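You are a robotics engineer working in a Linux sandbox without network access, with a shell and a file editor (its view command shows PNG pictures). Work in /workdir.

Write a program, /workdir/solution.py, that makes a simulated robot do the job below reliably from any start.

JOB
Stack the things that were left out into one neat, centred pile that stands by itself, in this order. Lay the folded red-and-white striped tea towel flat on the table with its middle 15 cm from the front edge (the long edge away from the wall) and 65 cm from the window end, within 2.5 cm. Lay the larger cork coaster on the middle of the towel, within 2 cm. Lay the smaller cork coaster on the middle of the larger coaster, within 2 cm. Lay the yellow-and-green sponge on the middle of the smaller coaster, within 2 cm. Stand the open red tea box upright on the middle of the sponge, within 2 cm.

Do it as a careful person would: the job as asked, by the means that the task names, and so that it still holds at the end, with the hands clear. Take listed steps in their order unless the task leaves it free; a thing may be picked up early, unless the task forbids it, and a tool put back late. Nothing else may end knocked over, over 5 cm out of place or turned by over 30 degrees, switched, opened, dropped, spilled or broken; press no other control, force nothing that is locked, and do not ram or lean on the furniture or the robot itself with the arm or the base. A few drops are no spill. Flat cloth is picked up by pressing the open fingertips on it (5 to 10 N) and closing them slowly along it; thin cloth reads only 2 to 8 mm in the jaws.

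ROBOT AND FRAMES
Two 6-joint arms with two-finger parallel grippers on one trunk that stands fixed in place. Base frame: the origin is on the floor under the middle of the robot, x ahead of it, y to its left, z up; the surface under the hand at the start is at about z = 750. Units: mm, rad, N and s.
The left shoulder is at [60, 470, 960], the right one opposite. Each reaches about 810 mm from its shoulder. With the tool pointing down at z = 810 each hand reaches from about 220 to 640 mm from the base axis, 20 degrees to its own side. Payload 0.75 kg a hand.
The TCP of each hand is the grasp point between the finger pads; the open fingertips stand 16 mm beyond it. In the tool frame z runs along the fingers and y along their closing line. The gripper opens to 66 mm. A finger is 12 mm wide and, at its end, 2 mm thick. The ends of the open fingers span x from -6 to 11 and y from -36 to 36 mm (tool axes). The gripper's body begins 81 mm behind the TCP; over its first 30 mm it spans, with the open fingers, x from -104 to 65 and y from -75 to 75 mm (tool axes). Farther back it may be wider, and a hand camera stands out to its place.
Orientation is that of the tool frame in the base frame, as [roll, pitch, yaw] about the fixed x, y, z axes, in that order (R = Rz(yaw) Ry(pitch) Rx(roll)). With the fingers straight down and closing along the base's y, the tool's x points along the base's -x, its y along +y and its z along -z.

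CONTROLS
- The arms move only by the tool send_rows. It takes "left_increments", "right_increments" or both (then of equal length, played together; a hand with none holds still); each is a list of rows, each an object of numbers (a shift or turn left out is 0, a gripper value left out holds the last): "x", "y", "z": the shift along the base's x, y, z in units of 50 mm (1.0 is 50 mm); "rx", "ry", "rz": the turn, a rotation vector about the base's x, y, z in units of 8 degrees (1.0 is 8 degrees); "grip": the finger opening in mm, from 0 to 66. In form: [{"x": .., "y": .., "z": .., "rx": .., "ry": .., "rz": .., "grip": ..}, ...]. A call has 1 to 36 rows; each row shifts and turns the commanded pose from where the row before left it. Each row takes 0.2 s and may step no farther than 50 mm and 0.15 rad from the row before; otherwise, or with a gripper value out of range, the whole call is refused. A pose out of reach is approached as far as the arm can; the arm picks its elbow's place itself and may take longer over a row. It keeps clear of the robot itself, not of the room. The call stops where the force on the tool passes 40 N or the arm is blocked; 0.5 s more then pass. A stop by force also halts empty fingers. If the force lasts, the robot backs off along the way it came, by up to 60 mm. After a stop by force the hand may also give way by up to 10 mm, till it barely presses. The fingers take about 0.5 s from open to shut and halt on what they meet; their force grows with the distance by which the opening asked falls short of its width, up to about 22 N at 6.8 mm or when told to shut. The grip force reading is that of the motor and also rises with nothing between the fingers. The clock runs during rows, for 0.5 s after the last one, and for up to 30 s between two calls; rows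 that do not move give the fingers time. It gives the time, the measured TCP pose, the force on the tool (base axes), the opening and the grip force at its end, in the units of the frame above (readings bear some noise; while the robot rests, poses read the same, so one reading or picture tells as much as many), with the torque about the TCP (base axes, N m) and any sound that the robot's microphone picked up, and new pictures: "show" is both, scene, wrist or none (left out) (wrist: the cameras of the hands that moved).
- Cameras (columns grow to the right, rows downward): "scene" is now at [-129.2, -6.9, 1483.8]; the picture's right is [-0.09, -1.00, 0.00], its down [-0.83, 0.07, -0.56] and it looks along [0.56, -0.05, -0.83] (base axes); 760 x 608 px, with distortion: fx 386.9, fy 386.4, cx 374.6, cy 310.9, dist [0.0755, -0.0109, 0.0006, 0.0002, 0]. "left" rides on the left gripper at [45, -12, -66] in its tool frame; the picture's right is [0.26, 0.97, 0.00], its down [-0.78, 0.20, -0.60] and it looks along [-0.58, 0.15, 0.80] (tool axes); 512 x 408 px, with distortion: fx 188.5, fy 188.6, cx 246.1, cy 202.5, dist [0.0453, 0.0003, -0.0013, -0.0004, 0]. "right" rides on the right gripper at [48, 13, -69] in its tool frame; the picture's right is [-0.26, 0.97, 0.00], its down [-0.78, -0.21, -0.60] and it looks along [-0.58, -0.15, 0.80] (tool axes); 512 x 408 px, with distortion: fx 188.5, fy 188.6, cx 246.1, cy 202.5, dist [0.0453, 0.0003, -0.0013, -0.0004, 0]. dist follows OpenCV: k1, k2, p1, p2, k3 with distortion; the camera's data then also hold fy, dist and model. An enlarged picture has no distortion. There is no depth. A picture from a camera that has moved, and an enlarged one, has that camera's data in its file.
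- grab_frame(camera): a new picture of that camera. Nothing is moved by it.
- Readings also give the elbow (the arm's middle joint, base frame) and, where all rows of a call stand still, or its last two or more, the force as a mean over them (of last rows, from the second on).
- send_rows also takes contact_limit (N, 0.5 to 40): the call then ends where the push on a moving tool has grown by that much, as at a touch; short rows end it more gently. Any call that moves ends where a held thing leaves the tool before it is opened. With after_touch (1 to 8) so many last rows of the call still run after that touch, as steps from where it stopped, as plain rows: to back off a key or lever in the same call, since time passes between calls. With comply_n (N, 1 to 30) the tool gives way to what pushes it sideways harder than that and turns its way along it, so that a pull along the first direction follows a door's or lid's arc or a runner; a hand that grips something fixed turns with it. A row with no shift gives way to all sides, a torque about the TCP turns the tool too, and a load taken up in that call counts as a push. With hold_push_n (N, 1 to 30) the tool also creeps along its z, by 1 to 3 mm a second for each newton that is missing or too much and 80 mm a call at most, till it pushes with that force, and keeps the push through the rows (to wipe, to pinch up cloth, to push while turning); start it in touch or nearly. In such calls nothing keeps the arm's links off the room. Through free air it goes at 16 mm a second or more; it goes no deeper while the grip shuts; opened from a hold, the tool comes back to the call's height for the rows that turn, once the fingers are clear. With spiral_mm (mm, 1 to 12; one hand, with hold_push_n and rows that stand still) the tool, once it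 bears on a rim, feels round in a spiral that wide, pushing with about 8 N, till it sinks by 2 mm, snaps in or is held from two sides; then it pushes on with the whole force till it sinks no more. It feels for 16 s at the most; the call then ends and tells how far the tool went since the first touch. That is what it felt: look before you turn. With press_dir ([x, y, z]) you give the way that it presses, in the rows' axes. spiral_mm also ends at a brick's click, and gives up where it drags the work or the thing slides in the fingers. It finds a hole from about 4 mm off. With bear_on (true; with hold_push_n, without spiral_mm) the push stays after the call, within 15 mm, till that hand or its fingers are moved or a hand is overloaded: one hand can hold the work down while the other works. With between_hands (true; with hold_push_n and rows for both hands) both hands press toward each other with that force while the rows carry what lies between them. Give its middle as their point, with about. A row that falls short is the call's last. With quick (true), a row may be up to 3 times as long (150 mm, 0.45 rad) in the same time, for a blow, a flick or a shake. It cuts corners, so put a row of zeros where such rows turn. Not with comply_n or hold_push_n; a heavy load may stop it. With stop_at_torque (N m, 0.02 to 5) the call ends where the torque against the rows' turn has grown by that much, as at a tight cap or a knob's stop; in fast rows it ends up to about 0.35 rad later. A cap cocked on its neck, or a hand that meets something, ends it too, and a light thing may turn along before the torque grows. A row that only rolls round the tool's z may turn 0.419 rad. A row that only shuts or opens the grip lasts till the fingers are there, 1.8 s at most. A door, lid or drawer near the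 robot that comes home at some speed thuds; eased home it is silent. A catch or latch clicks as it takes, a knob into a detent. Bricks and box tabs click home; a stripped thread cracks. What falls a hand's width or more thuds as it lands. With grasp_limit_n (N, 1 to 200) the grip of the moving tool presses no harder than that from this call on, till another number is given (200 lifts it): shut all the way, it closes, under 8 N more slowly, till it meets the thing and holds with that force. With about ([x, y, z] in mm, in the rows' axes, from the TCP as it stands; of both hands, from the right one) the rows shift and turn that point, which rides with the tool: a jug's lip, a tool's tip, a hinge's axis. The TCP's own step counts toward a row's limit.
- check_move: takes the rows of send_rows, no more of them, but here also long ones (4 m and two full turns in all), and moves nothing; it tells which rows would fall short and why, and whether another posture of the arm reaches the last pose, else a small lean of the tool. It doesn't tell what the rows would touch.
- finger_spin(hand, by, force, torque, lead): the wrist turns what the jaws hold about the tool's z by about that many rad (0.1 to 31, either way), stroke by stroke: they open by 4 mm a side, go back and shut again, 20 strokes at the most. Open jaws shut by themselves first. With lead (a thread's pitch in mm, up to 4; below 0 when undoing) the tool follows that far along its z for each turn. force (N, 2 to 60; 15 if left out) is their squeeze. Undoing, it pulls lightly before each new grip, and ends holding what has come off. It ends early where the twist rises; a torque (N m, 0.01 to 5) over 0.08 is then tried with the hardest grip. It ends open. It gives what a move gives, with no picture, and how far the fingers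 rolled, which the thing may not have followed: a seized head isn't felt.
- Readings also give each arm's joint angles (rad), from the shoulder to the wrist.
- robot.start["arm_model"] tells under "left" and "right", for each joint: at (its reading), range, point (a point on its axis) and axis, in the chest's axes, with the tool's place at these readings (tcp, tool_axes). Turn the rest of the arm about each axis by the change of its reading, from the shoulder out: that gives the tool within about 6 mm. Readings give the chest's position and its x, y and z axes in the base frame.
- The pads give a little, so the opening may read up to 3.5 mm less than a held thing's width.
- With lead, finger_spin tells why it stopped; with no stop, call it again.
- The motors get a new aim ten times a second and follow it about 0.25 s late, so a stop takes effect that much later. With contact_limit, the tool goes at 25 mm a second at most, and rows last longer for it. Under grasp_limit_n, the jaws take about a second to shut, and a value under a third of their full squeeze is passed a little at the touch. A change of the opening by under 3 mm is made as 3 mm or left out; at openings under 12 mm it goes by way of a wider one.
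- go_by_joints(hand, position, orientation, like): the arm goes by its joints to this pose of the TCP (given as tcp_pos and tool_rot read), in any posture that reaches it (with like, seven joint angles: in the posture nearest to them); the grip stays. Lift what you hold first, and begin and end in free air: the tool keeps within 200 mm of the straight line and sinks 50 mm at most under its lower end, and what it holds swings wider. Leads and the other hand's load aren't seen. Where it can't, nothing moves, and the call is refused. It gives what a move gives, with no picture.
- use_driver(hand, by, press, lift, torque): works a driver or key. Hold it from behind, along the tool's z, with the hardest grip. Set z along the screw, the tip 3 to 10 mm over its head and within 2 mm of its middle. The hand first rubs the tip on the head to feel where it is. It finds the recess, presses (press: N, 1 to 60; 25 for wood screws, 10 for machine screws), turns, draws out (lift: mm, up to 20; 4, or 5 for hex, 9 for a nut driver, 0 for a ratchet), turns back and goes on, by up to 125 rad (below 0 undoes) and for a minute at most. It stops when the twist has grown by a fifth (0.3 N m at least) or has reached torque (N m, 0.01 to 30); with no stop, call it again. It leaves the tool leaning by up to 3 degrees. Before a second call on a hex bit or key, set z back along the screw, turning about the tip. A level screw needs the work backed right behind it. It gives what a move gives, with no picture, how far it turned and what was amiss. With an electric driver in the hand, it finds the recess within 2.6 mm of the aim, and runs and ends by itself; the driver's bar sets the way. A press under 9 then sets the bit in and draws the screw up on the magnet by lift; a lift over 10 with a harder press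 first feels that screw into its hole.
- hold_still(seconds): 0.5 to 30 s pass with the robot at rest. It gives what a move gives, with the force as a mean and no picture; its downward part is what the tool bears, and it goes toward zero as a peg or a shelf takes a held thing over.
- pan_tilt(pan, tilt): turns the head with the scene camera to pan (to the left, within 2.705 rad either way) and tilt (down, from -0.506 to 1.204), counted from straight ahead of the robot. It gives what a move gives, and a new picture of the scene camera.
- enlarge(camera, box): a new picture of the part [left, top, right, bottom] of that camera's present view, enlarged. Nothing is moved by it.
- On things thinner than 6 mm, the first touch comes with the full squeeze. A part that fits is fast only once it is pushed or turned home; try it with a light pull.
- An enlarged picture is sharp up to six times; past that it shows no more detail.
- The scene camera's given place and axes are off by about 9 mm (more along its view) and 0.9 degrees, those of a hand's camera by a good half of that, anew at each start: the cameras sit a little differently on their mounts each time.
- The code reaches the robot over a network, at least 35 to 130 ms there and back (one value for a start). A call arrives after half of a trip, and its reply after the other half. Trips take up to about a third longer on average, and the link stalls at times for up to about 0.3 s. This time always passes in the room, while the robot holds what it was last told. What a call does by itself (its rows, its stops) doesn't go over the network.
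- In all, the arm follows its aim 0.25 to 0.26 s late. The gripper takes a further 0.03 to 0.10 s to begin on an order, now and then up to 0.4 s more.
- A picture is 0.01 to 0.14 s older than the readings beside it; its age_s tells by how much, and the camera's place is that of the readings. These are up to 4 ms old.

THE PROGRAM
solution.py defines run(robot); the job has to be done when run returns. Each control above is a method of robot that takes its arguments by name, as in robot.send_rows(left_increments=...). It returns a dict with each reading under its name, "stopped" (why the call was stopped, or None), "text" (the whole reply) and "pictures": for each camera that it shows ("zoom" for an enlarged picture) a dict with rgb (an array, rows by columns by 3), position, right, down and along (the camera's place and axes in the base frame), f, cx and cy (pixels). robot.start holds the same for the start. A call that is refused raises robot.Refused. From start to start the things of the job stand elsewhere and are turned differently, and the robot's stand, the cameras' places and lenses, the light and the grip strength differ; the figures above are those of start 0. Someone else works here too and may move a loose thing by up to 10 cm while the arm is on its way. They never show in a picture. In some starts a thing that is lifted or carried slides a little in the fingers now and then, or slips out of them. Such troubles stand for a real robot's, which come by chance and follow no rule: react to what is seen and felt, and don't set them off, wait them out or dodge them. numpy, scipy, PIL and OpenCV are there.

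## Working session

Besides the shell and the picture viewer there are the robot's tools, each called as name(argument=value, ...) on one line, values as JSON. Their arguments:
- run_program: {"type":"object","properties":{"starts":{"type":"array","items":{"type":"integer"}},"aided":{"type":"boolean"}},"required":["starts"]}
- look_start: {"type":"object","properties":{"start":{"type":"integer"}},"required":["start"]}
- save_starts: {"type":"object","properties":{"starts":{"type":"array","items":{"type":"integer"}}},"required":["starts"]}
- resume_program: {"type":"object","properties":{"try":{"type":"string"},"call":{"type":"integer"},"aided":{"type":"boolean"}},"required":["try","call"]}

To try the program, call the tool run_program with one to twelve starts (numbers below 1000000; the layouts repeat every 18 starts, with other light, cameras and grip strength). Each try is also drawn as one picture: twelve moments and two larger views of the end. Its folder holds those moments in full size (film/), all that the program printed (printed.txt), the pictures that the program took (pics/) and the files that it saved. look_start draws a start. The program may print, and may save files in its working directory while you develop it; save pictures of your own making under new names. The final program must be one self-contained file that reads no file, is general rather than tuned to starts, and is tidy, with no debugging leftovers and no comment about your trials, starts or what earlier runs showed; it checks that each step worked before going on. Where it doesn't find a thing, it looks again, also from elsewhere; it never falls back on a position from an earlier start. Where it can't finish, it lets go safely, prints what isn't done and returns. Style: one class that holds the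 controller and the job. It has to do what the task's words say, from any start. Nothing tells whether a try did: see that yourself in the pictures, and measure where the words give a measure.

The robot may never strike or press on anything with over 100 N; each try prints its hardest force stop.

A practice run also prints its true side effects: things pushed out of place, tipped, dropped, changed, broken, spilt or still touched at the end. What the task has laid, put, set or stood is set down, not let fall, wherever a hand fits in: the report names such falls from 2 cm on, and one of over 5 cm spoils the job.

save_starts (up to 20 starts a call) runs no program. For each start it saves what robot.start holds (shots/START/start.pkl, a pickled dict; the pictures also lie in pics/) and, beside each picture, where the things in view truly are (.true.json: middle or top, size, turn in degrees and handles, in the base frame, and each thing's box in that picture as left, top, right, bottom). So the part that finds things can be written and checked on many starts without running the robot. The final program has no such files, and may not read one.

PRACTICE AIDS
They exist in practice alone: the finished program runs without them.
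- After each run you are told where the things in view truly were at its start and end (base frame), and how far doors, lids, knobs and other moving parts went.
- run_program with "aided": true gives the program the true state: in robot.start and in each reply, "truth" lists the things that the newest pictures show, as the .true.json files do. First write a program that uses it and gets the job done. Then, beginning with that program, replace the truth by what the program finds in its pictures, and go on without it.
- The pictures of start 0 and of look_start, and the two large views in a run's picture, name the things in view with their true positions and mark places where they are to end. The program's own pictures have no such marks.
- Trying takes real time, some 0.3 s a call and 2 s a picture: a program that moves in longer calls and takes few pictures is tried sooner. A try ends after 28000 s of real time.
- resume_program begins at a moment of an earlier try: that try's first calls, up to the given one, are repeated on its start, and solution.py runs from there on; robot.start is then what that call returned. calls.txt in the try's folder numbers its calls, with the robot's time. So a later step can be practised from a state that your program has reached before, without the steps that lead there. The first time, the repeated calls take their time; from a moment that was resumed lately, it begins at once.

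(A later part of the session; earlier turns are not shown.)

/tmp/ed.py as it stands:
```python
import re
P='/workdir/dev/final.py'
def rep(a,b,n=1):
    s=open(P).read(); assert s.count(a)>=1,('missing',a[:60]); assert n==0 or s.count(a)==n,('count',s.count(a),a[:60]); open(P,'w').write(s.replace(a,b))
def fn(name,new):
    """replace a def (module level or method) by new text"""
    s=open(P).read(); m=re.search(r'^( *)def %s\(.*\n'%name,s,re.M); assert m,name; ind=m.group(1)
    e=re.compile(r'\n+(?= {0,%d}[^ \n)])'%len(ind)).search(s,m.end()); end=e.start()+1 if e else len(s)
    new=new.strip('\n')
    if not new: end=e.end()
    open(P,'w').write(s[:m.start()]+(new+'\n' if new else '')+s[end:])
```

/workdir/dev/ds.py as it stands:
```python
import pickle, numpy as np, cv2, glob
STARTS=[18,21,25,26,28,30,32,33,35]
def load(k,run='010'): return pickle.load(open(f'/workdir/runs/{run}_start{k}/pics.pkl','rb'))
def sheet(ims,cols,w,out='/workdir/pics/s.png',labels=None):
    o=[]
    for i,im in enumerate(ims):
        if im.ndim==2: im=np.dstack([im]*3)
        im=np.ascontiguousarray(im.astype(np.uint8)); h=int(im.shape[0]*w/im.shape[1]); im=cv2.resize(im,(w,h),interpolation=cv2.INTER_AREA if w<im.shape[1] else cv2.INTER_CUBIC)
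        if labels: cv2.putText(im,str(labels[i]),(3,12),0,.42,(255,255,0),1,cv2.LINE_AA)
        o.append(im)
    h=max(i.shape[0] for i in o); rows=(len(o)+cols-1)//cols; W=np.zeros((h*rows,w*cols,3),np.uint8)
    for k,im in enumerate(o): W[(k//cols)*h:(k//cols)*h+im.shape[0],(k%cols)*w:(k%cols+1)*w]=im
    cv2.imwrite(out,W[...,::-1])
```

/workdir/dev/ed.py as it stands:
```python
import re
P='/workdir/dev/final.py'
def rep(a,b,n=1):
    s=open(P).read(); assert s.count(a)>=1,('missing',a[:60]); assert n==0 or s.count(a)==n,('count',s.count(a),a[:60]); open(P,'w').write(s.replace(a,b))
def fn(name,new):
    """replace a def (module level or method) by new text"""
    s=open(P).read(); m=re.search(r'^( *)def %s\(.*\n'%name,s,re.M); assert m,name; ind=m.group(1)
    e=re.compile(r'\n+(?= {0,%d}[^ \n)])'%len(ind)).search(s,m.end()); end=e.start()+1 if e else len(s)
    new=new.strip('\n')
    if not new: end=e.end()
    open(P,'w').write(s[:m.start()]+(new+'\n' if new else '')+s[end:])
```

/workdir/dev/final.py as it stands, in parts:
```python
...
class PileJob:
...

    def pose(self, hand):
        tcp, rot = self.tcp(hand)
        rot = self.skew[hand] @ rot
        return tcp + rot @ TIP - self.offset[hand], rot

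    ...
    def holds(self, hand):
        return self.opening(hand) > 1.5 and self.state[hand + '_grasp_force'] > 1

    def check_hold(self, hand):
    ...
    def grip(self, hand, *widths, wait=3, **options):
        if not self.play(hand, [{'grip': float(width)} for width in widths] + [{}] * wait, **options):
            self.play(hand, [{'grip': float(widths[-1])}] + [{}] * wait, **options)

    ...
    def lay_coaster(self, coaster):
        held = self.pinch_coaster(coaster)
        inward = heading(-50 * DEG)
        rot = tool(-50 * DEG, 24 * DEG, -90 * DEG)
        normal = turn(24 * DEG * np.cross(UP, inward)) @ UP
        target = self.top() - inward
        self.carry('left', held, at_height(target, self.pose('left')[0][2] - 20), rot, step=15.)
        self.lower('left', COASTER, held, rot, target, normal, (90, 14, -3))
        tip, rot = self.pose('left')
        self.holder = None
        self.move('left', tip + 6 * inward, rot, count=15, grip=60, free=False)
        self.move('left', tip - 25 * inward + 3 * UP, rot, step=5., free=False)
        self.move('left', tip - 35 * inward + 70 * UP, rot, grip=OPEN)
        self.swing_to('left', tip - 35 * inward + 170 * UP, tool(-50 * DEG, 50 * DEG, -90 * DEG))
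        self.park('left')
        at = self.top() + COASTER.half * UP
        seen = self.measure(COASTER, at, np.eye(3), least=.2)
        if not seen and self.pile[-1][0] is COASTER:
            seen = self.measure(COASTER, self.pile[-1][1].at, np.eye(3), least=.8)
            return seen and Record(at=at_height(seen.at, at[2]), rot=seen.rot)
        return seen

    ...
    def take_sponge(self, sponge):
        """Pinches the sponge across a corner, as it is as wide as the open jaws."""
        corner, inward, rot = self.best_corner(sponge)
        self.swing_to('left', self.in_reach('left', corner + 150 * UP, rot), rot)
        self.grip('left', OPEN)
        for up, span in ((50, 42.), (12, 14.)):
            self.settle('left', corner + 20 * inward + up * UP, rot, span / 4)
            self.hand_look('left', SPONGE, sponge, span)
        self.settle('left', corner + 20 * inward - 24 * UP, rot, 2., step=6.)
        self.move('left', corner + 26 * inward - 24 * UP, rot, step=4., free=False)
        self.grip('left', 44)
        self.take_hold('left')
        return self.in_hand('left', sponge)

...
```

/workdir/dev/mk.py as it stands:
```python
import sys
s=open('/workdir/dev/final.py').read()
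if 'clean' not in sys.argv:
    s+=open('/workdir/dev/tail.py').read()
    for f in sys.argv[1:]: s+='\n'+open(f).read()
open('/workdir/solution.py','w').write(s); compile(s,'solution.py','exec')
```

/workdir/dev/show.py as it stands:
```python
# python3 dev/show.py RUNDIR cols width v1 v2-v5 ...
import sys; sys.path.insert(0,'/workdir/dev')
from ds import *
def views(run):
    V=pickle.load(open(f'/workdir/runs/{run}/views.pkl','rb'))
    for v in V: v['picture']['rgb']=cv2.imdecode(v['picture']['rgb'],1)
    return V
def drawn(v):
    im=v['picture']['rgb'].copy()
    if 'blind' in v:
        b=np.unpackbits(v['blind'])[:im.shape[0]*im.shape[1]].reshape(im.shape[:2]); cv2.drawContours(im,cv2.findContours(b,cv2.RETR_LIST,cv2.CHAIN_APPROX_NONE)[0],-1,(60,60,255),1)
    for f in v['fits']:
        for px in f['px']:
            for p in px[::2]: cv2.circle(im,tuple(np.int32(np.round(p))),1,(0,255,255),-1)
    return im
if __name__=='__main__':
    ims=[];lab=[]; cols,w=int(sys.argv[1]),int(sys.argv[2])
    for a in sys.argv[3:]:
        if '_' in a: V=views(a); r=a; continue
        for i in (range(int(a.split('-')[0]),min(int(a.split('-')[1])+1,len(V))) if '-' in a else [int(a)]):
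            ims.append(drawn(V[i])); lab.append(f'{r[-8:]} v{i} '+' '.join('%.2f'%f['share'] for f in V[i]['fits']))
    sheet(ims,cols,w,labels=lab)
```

run_program(starts=[1,11,10,8], aided=true)

```text
start 1: the program ran to its end; ended at 186 s after 129 calls; force stops 0; side effects: none; picture: runs/016_start1/film.png
truly, at the start (base frame, mm): folded tea towel middle [327.0, 249.0, 758.0], turned -161.0 degrees; table top [630.0, 150.0, 750.0], turned -90.0 degrees; coaster middle [550.0, -100.0, 848.0], turned -90.0 degrees; coaster middle [600.0, 70.0, 853.0], turned -90.0 degrees; sponge middle [517.0, 289.0, 766.0]; tea box middle [394.0, -282.0, 789.0], turned -90.0 degrees; milk jug middle [618.0, 70.0, 800.0], turned 0.0 degrees; mug middle [560.0, -82.0, 797.0], turned 90.0 degrees; mug middle [570.0, 445.0, 797.0], turned 110.0 degrees
truly, at the end (base frame, mm): folded tea towel middle [399.0, 49.0, 758.0], turned -169.0 degrees; table top [630.0, 150.0, 750.0], turned -90.0 degrees; coaster middle [393.0, 48.0, 769.0], turned -80.0 degrees; coaster middle [393.0, 50.0, 775.0], turned -96.0 degrees; sponge middle [399.0, 46.0, 794.0]; tea box middle [405.0, 39.0, 849.0], turned -94.0 degrees; mug middle [570.0, 445.0, 797.0], turned 110.0 degrees; tall glass middle [590.0, 550.0, 825.0], turned -90.0 degrees; cocoa biscuit middle [605.0, -459.0, 761.0], turned -90.0 degrees; pint glass middle [569.0, 661.0, 825.0], turned -90.0 degrees; paper straw middle [592.0, 682.0, 858.0], turned 48.0 degrees; cocoa biscuit middle [605.0, -511.0, 761.0], turned -86.0 degrees; side plate middle [625.0, -485.0, 760.0], turned -90.0 degrees; cocoa biscuit middle [645.0, -459.0, 761.0], turned -94.0 degrees

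start 11: the program ran to its end; ended at 191 s after 138 calls; force stops 0; side effects: none; picture: runs/016_start11/film.png
truly, at the start (base frame, mm): folded tea towel middle [283.0, 327.0, 758.0], turned 88.0 degrees; table top [580.0, 150.0, 750.0], turned -90.0 degrees; coaster middle [500.0, -100.0, 848.0], turned -90.0 degrees; coaster middle [550.0, 70.0, 853.0], turned -90.0 degrees; sponge middle [599.0, 202.0, 766.0]; tea box middle [312.0, -275.0, 789.0], turned -90.0 degrees; mug middle [510.0, -82.0, 797.0], turned 90.0 degrees; blue ice cream ball middle [563.0, -220.0, 779.0], turned -10.0 degrees; green ice cream ball middle [581.0, -188.0, 779.0], turned -50.0 degrees; milk jug middle [568.0, 70.0, 800.0], turned 0.0 degrees; blue ice cream ball middle [580.0, -208.0, 767.0], turned 110.0 degrees; green ice cream ball middle [578.0, -233.0, 767.0], turned 150.0 degrees; green ice cream ball middle [600.0, -195.0, 767.0], turned 70.0 degrees; green ice cream ball middle [618.0, -188.0, 779.0], turned -90.0 degrees; small bowl middle [600.0, -220.0, 773.0], turned -90.0 degrees; green ice cream ball middle [600.0, -220.0, 767.0], turned -90.0 degrees
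truly, at the end (base frame, mm): folded tea towel middle [363.0, 47.0, 758.0], turned 87.0 degrees; table top [580.0, 150.0, 750.0], turned -90.0 degrees; coaster middle [361.0, 49.0, 769.0], turned -73.0 degrees; coaster middle [365.0, 47.0, 775.0], turned -89.0 degrees; sponge middle [367.0, 45.0, 794.0]; tea box middle [368.0, 43.0, 849.0], turned -87.0 degrees; mug middle [520.0, 445.0, 797.0], turned 110.0 degrees; paper straw middle [522.0, 631.0, 858.0], turned -84.0 degrees; tall glass middle [540.0, 550.0, 825.0], turned -90.0 degrees; paper straw middle [535.0, 635.0, 858.0], turned -50.0 degrees; cocoa biscuit middle [555.0, -459.0, 761.0], turned -90.0 degrees; cocoa biscuit middle [555.0, -511.0, 761.0], turned -86.0 degrees; paper straw middle [548.0, 671.0, 858.0], turned 15.0 degrees; paper straw middle [542.0, 682.0, 858.0], turned 48.0 degrees; pint glass middle [519.0, 661.0, 825.0], turned -90.0 degrees; side plate middle [575.0, -485.0, 760.0], turned -90.0 degrees
truly, parts that move: syrup pump slides from 0 (shut) to 13 (open) mm: -0 at the start, -0 to -0 on the way, -0 at the end

start 10: the program ran to its end; ended at 193 s after 128 calls; force stops 0; side effects: none; picture: runs/016_start10/film.png
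truly, at the start (base frame, mm): folded tea towel middle [402.0, 191.0, 758.0], turned 7.0 degrees; table top [680.0, 150.0, 750.0], turned -90.0 degrees; coaster middle [600.0, -100.0, 848.0], turned -90.0 degrees; coaster middle [650.0, 70.0, 853.0], turned -90.0 degrees; sponge middle [647.0, 310.0, 766.0]; tea box middle [454.0, -124.0, 789.0], turned -90.0 degrees; mug middle [610.0, -82.0, 797.0], turned 90.0 degrees; blue ice cream ball middle [663.0, -220.0, 779.0], turned -10.0 degrees; milk jug middle [668.0, 70.0, 800.0], turned 0.0 degrees; green ice cream ball middle [681.0, -188.0, 779.0], turned -50.0 degrees; small bowl middle [700.0, -220.0, 773.0], turned -90.0 degrees; green ice cream ball middle [700.0, -221.0, 767.0], turned -90.0 degrees; green ice cream ball middle [718.0, -188.0, 779.0], turned -90.0 degrees; green ice cream ball middle [699.0, -245.0, 767.0], turned -50.0 degrees
truly, at the end (base frame, mm): folded tea towel middle [451.0, 50.0, 758.0], turned -1.0 degrees; table top [680.0, 150.0, 750.0], turned -90.0 degrees; coaster middle [448.0, 54.0, 769.0], turned -75.0 degrees; coaster middle [455.0, 53.0, 775.0], turned -90.0 degrees; sponge middle [448.0, 52.0, 794.0]; tea box middle [446.0, 54.0, 849.0], turned -90.0 degrees; mug middle [620.0, 445.0, 797.0], turned 110.0 degrees; paper straw middle [623.0, 631.0, 858.0], turned -84.0 degrees; paper straw middle [595.0, 680.0, 858.0], turned 145.0 degrees; tall glass middle [640.0, 550.0, 825.0], turned -90.0 degrees; paper straw middle [635.0, 635.0, 858.0], turned -50.0 degrees; paper straw middle [643.0, 641.0, 858.0], turned -37.0 degrees; paper straw middle [647.0, 648.0, 858.0], turned -26.0 degrees
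truly, parts that move: syrup pump slides from 0 (shut) to 13 (open) mm: -0 at the start, -0 to -0 on the way, -0 at the end; cold key of the frother slides from 0 (shut) to 2 (open) mm: -0 at the start, -0 to -0 on the way, -0 at the end

start 8: the program ran to its end; ended at 138 s after 85 calls; force stops 0; side effects: none; picture: runs/016_start8/film.png
truly, at the start (base frame, mm): folded tea towel middle [312.0, 232.0, 758.0], turned -93.0 degrees; table top [630.0, 150.0, 750.0], turned -90.0 degrees; coaster middle [550.0, -100.0, 848.0], turned -90.0 degrees; coaster middle [600.0, 70.0, 853.0], turned -90.0 degrees; sponge middle [468.0, 344.0, 766.0]; tea box middle [299.0, -278.0, 789.0], turned -90.0 degrees; mug middle [560.0, -82.0, 797.0], turned 90.0 degrees; mug middle [570.0, 445.0, 797.0], turned 110.0 degrees; milk jug middle [618.0, 70.0, 800.0], turned 0.0 degrees; blue ice cream ball middle [613.0, -220.0, 779.0], turned -10.0 degrees; green ice cream ball middle [631.0, -188.0, 779.0], turned -50.0 degrees; opened yoghurt bottle middle [715.0, 350.0, 799.0], turned 80.0 degrees; blue ice cream ball middle [630.0, -208.0, 767.0], turned 110.0 degrees; tall glass middle [590.0, 550.0, 825.0], turned -90.0 degrees; green ice cream ball middle [668.0, -188.0, 779.0], turned -90.0 degrees; small bowl middle [650.0, -220.0, 773.0], turned -90.0 degrees
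truly, at the end (base frame, mm): folded tea towel middle [398.0, 55.0, 758.0], turned -91.0 degrees; table top [630.0, 150.0, 750.0], turned -90.0 degrees; coaster middle [392.0, 57.0, 770.0], turned -76.0 degrees; coaster middle [392.0, 57.0, 776.0], turned -91.0 degrees; sponge middle [468.0, 344.0, 766.0]; tea box middle [299.0, -278.0, 789.0], turned -90.0 degrees; window handle middle [246.0, -699.0, 1287.0], turned to 0.0 degrees (shut 0.0, open 90.0); mug middle [570.0, 445.0, 797.0], turned 110.0 degrees; tall glass middle [590.0, 550.0, 825.0], turned -90.0 degrees; cocoa biscuit middle [605.0, -459.0, 761.0], turned -90.0 degrees; paper straw middle [598.0, 671.0, 858.0], turned 15.0 degrees; pint glass middle [569.0, 661.0, 825.0], turned -90.0 degrees; paper straw middle [592.0, 682.0, 858.0], turned 48.0 degrees; cocoa biscuit middle [605.0, -511.0, 761.0], turned -86.0 degrees; side plate middle [625.0, -485.0, 760.0], turned -90.0 degrees; cocoa biscuit middle [645.0, -459.0, 761.0], turned -94.0 degrees
truly, parts that move: window handle turns from 0 (shut) to 90 (open) degrees: 0 at the start, 0 to 0 on the way, 0 at the end
Trying again: the coaster is not on the pile
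Trying again: the coaster is not where it was
Trying again: the coaster is not where it was
lobals() else PileJob.run)(job)
         ~~~~~~~~~~~~~~~~~~~~~~~~~~~~~~~~~~~~~~~~~~~~~~~~~~~~~~~~~~^^^^^
  File "solution.py", line 862, in run
    self.attempt(COASTER, lambda: self.lay_coaster(coaster))
    ~~~~~~~~~~~~^^^^^^^^^^^^^^^^^^^^^^^^^^^^^^^^^^^^^^^^^^^^
  File "solution.py", line 852, in attempt
    raise RuntimeError('gave up on the ' + kind.name)
RuntimeError: gave up on the coaster
```

```bash
cd /workdir && grep -E 'measure|!!|==' runs/016_start8/log.txt | cut -c1-200 | tail -12; echo; for s in 1 11 10; do grep -A200 'lay_sponge' runs/016_start$s/log.txt | grep -E 'measure|grip|STOP|look' | cut -c1-190; echo; done
```

```text
 v21 measure coaster exp [394.4 47.4 808.5] <[395. 46.6 808.4] yaw -139 tilt 24.2 sup 1.00 sh 0.45> TRUE [391.0, 57.0, 811.0] yaw -92.0 tilt 24
 v22 measure coaster exp [394.9 47. 774.8] None TRUE [392.0, 57.0, 776.0] yaw -91.0 tilt 0
 v23 measure coaster exp [394.9 47. 768.8] None TRUE [392.0, 57.0, 770.0] yaw -76.0 tilt 0
== let_go
== lay_coaster <[605.5 60.4 849.5] yaw -0 tilt 0.0 sup 0.99 sh 0.99>
== pinch_coaster <[605.5 60.4 849.5] yaw -0 tilt 0.0 sup 0.99 sh 0.99>
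!! hand_look RuntimeError('the coaster is not where it was')
== let_go
== lay_coaster <[605.5 60.4 849.5] yaw -0 tilt 0.0 sup 0.99 sh 0.99>
== pinch_coaster <[605.5 60.4 849.5] yaw -0 tilt 0.0 sup 0.99 sh 0.99>
!! hand_look RuntimeError('the coaster is not where it was')
== let_go

 #83 grip l [489.7 237.6 932.5] F [-13. 9. -2.] op 66.0 0.0 [34 25 77 -14 75 82]
 v26 look sponge off [-6. 3.9 -0.4] skew [4.3 0.4 -4.5] sup 0.99 sh 0.97 mount 0.69 [2.4 -0.7 -9.3]
 v27 look sponge off [-7.3 3.4 -0.6] skew [3.5 1.6 -5.1] sup 1.00 sh 0.78 mount 0.69 [2.4 -0.7 -9.3]
 #91 grip l [508.4 253.9 759.3] F [-3. 0. 4.] op 42.8 1.5 [30 38 90 -16 46 91]
 v28 measure sponge exp [396.4 50.1 816.5] <[385.1 55.5 815.4] yaw -89 tilt 7.9 sup 0.91 sh 0.69> TRUE [385.0, 57.0, 809.0] yaw None tilt None
 v29 measure sponge exp [395.6 49.5 804.3] <[392.8 48. 804.1] yaw -90 tilt 0.9 sup 0.88 sh 0.73> TRUE [393.0, 50.0, 798.0] yaw None tilt None
 #99 grip l [429.2 75.9 782.9] F [-3. 2. 4.] op 65.6 0.1 [38 44 78 28 56 -109]
 v30 measure sponge exp [397.2 49.9 794.9] <[403.5 43.6 794.8] yaw 91 tilt 0.0 sup 0.99 sh 0.99> TRUE [399.0, 45.0, 795.0] yaw None tilt None
 v32 measure tea box exp [400.7 -284.6 788.9] <[399.7 -284.6 788.9] yaw 90 tilt 0.1 sup 0.85 sh 0.85> TRUE [394.0, -282.0, 789.0] yaw -90.0 tilt 0
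 v33 look sponge off [-4.5 4.2 9.5] skew [-1.9 -1. 0.1] sup 0.99 sh 0.99 mount 0.69 [0.8 -5.2 -4.2]
 v34 measure tea box exp [399.7 -284.6 788.9] <[399.5 -284.6 788.8] yaw 90 tilt 0.1 sup 0.79 sh 0.61> TRUE [394.0, -282.0, 789.0] yaw -90.0 tilt 0
 #116 grip r [371.8 -285.2 805. ] F [-1. -1. 2.] op 2.9 11.5 [15 14 126 47 42 -111]
 v35 measure tea box exp [397.1 -285.4 867.8] <[391.4 -285.2 868.4] yaw 92 tilt 1.2 sup 0.81 sh 0.64> TRUE [388.0, -284.0, 866.0] yaw -88.0 tilt 3
 v36 measure tea box exp [403.7 -284.4 870.6] <[403.4 -284.2 870.9] yaw 92 tilt 1.4 sup 0.80 sh 0.63> TRUE [400.0, -283.0, 868.0] yaw -89.0 tilt 3
 v37 measure tea box exp [403.2 42.6 870.6] <[406. 43.6 871.5] yaw 96 tilt 5.2 sup 0.72 sh 0.46> TRUE [405.0, 43.0, 866.0] yaw -90.0 tilt 1
 v38 measure tea box exp [403.6 43.9 857. ] <[407.4 44. 857.1] yaw 88 tilt 1.2 sup 0.59 sh 0.33> TRUE [404.0, 43.0, 853.0] yaw -95.0 tilt 6
 #126 grip r [375.8 43.5 867. ] F [12. 17. -1.] op 30.3 0.1 [54 39 67 17 52 -43]
 v39 measure tea box exp [403.5 43.6 849.8] <[410.6 37.5 849.6] yaw 85 tilt 0.1 sup 0.80 sh 0.80> TRUE [405.0, 39.0, 849.0] yaw -94.0 tilt 0

 #83 grip l [555.9 256.4 931.7] F [-19. 8. -4.] op 65.8 0.0 [21 29 71 6 67 -25]
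 v29 look sponge off [10. -7.1 -2.3] skew [-3.5 0.3 4.9] sup 1.00 sh 0.89 mount 0.66 [-3.6 -0. 3.7]
 v30 look sponge off [10.5 -6.9 -1.9] skew [-3.6 0.6 4.9] sup 1.00 sh 0.72 mount 0.66 [-3.6 -0. 3.7]
 STOP stopped in row 1 (left hand): the held thing left the tool; the commanded pose is now the measured one | t: 119.6
 #91 grip l [575.6 236.9 758.5] F [-3. 0. 0.] op 43.2 2.6 [24 50 67 3 50 -29]
 v31 measure sponge exp [356.2 53.8 820.6] <[355.3 47.4 816.2] yaw 83 tilt 8.3 sup 0.94 sh 0.48> TRUE [365.0, 40.0, 817.0] yaw None tilt None
 v32 measure sponge exp [355. 50.2 808.9] <[354.4 51.3 808.9] yaw 90 tilt 1.4 sup 1.00 sh 0.50> TRUE [364.0, 44.0, 809.0] yaw None tilt None
 #105 grip l [343.9 83.6 790.7] F [-4. 5. 4.] op 66.0 0.1 [58 30 103 -23 30 30]
 v33 measure sponge exp [354.9 53.5 794.2] <[356.7 51.7 794.5] yaw 96 tilt 0.0 sup 0.99 sh 0.99> TRUE [367.0, 45.0, 795.0] yaw None tilt None
 v35 measure tea box exp [303.7 -269.7 788.9] <[303.2 -269.8 788.8] yaw 90 tilt 0.1 sup 0.87 sh 0.87> TRUE [312.0, -275.0, 789.0] yaw -90.0 tilt 0
 v36 look sponge off [10.2 -3.4 5.2] skew [0.6 1.2 -1.7] sup 1.00 sh 0.76 mount 0.61 [14.7 7.2 -14.9]
 v37 measure tea box exp [303.2 -269.8 788.8] <[303.4 -270.3 788.7] yaw 90 tilt 0.1 sup 0.80 sh 0.60> TRUE [312.0, -275.0, 789.0] yaw -90.0 tilt 0
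 #122 grip r [273.7 -269.1 803.8] F [-3. 1. 3.] op 2.9 8.9 [24 4 143 52 31 -113]
 v38 measure tea box exp [304.7 -268.9 871.3] <[301.4 -269.8 872.1] yaw 91 tilt 0.5 sup 0.78 sh 0.55> TRUE [313.0, -276.0, 870.0] yaw -90.0 tilt 1
 v39 measure tea box exp [356.8 -269.5 872.7] <[356.3 -268.7 872.8] yaw 91 tilt 1.2 sup 0.78 sh 0.59> TRUE [368.0, -275.0, 871.0] yaw -90.0 tilt 1
 v40 measure tea box exp [355.9 53.7 869.7] <[357.6 55.5 869.8] yaw 98 tilt 0.2 sup 0.85 sh 0.47> TRUE [369.0, 47.0, 867.0] yaw -85.0 tilt 2
 v41 measure tea box exp [355.8 51.1 853.8] <[355.7 51.6 853.8] yaw 97 tilt 1.2 sup 0.80 sh 0.43> TRUE [367.0, 42.0, 851.0] yaw -86.0 tilt 2
 #135 grip r [329.8 51.4 863.1] F [-5. -9. 3.] op 29.8 0.1 [57 37 73 18 50 -48]
 v42 measure tea box exp [356.7 51.7 849.5] <[358.2 49.9 849.7] yaw 93 tilt 0.0 sup 0.72 sh 0.72> TRUE [368.0, 43.0, 849.0] yaw -87.0 tilt 0

 #79 grip l [621.7 261.5 933.5] F [-22. 14. -4.] op 66.0 0.0 [29 49 38 -25 85 74]
 v26 look sponge off [-3.9 -4.8 4.4] skew [-2.2 1.1 1.3] sup 1.00 sh 0.97 mount 0.62 [-3.9 5.3 7.6]
 v27 look sponge off [-4.6 -6.2 4.2] skew [-2.3 1.6 1.7] sup 1.00 sh 0.80 mount 0.62 [-3.9 5.3 7.6]
 #86 grip l [638.5 281.3 756.9] F [-15. 7. 4.] op 42.2 2.1 [28 59 52 -31 63 84]
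 v28 measure sponge exp [462.3 53.9 818.9] <[473.7 50. 820.8] yaw -89 tilt 2.7 sup 0.99 sh 0.79> TRUE [460.0, 48.0, 829.0] yaw None tilt None
 v29 measure sponge exp [461.3 54.1 803.4] <[462.2 53.6 803.8] yaw -90 tilt 0.3 sup 0.97 sh 0.78> TRUE [448.0, 52.0, 813.0] yaw None tilt None
 #95 grip l [465.4 88.1 779.6] F [7. -4. 2.] op 66.0 0.1 [35 58 50 25 79 -109]
 v30 measure sponge exp [461.1 53.7 795.2] <[453.7 53. 795.2] yaw 89 tilt 0.1 sup 1.00 sh 1.00> TRUE [447.0, 52.0, 795.0] yaw None tilt None
 v32 measure tea box exp [462. -124. 788.9] <[460.8 -123.7 789.1] yaw 90 tilt 0.1 sup 0.91 sh 0.91> TRUE [454.0, -124.0, 789.0] yaw -90.0 tilt 0
 v33 look sponge off [-3.6 -4. 0.6] skew [1.2 -1.8 -0.9] sup 0.99 sh 0.91 mount 0.70 [-3. 4.2 2.9]
 v34 measure tea box exp [460.8 -123.7 789.1] <[460.4 -123.2 789.2] yaw 90 tilt 0.1 sup 0.88 sh 0.68> TRUE [454.0, -124.0, 789.0] yaw -90.0 tilt 0
 #112 grip r [431.8 -123.7 804.6] F [-2. -1. 4.] op 5.0 11.7 [33 32 95 34 44 -80]
 v35 measure tea box exp [457. -125.2 866.3] <[458.6 -124.9 867.9] yaw 89 tilt 2.8 sup 0.93 sh 0.70> TRUE [453.0, -126.0, 867.0] yaw -89.0 tilt 0
 v36 measure tea box exp [454. -124.3 870.2] <[452.9 -124. 871.2] yaw 89 tilt 2.7 sup 0.94 sh 0.70> TRUE [448.0, -125.0, 869.0] yaw -89.0 tilt 1
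 v37 measure tea box exp [453.2 53.4 869.8] <[453.8 56.5 870.7] yaw 87 tilt 0.9 sup 0.80 sh 0.50> TRUE [447.0, 55.0, 870.0] yaw -90.0 tilt 4
 v38 measure tea box exp [453.2 53.3 857.2] <[448.6 52.4 857.3] yaw 89 tilt 0.3 sup 0.80 sh 0.50> TRUE [445.0, 51.0, 853.0] yaw -90.0 tilt 2
 #125 grip r [426.4 52.5 864. ] F [3. 4. 0.] op 29.8 0.0 [49 48 54 23 59 -51]
 v39 measure tea box exp [453.7 53. 850.2] <[452.6 54.4 850.2] yaw 89 tilt 0.1 sup 0.80 sh 0.80> TRUE [446.0, 54.0, 849.0] yaw -90.0 tilt 0
```

```bash
cd /workdir && python3 dev/show.py 3 500 016_start8 15 22 23 && grep -E 'measure coaster' runs/016_start8/log.txt | cut -c1-170
```

```text
 v9 measure coaster exp [568.3 -111.3 834.1] <[552.4 -109.7 847.6] yaw -1 tilt 0.0 sup 0.99 sh 0.99> TRUE [550.0, -100.0, 848.0] yaw -90.0 tilt 0
 v10 measure coaster exp [620. 63.2 838.3] <[605.5 60.4 849.5] yaw -0 tilt 0.0 sup 0.99 sh 0.99> TRUE [600.0, 70.0, 853.0] yaw -90.0 tilt 0
 v14 measure coaster exp [398.6 45.8 876.9] <[404.9 46.8 876.1] yaw -140 tilt 21.0 sup 0.99 sh 0.84> TRUE [401.0, 56.0, 877.0] yaw -78.0 tilt 21
 v15 measure coaster exp [400.5 44.8 802.8] <[402.5 44.6 801.1] yaw -140 tilt 23.7 sup 0.99 sh 0.84> TRUE [398.0, 54.0, 805.0] yaw -78.0 tilt 24
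 v16 measure coaster exp [400.2 44.6 769. ] <[394.9 47. 768.8] yaw 2 tilt 0.1 sup 0.98 sh 0.98> TRUE [392.0, 57.0, 770.0] yaw -76.0 tilt 0
 v20 measure coaster exp [393.9 47.9 884.1] <[396.3 49.3 885. ] yaw -139 tilt 22.0 sup 0.96 sh 0.69> TRUE [392.0, 59.0, 887.0] yaw -91.0 tilt 22
 v21 measure coaster exp [394.4 47.4 808.5] <[395. 46.6 808.4] yaw -139 tilt 24.2 sup 1.00 sh 0.45> TRUE [391.0, 57.0, 811.0] yaw -92.0 tilt 24
 v22 measure coaster exp [394.9 47. 774.8] None TRUE [392.0, 57.0, 776.0] yaw -91.0 tilt 0
 v23 measure coaster exp [394.9 47. 768.8] None TRUE [392.0, 57.0, 770.0] yaw -76.0 tilt 0
```

View /workdir/pics/s.png

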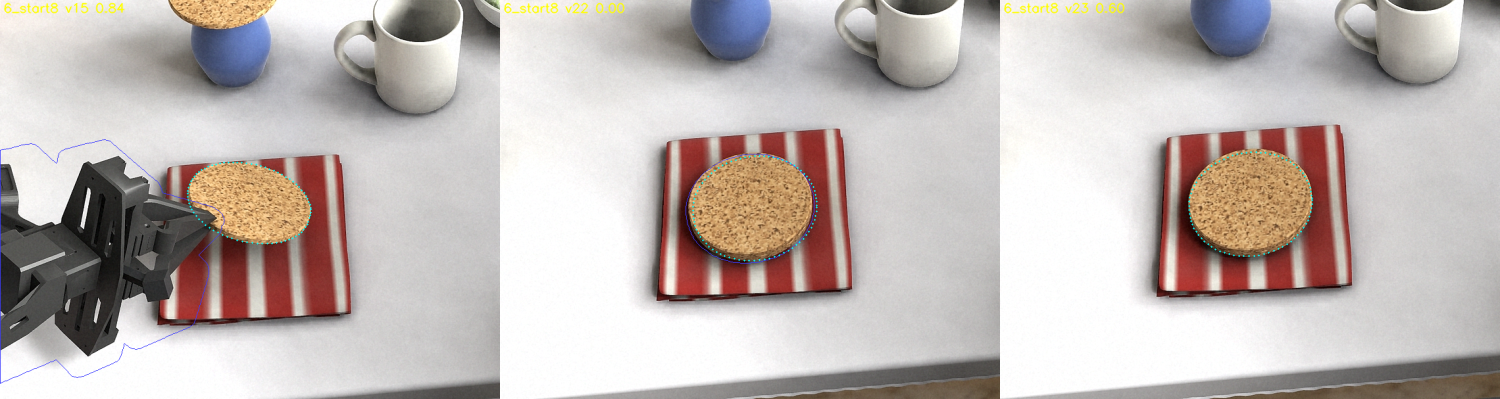

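```bash
cd /workdir && cat > /tmp/e2.py <<'EOF'
import sys; sys.path.insert(0,'/workdir/dev')
from ed import *
rep("np.eye(3), least=.8)","np.eye(3), least=.4)")
rep("self.state[hand + '_grasp_force'] > 1\n","self.squeeze(hand) > .6\n")
rep("""    def pose(self, hand):""","""    def squeeze(self, hand):
        return self.state[hand + '_grasp_force']

    def pose(self, hand):""")
rep("""        self.grip('left', 44)
""","""        for width in (45, 40, 35):
            if self.squeeze('left') < 2:
                self.grip('left', width)
""")
EOF
python3 /tmp/e2.py; python3 dev/mk.py
cat > dev/res.py <<'EOF'
# python3 dev/res.py RUNPREFIX : troubles per run
import sys,glob,pickle,numpy as np,re
for d in sorted(sum((glob.glob(f'/workdir/runs/{a}*') for a in sys.argv[1:]),[])):
    L=open(d+'/log.txt').read().split('\n')
    print(d.split('/')[-1], [(i,l[:80]) for i,l in enumerate(L) if l.startswith(('!!',' STOP',' SOUND'))], L[-2])
EOF
```

```text
(no output)
```

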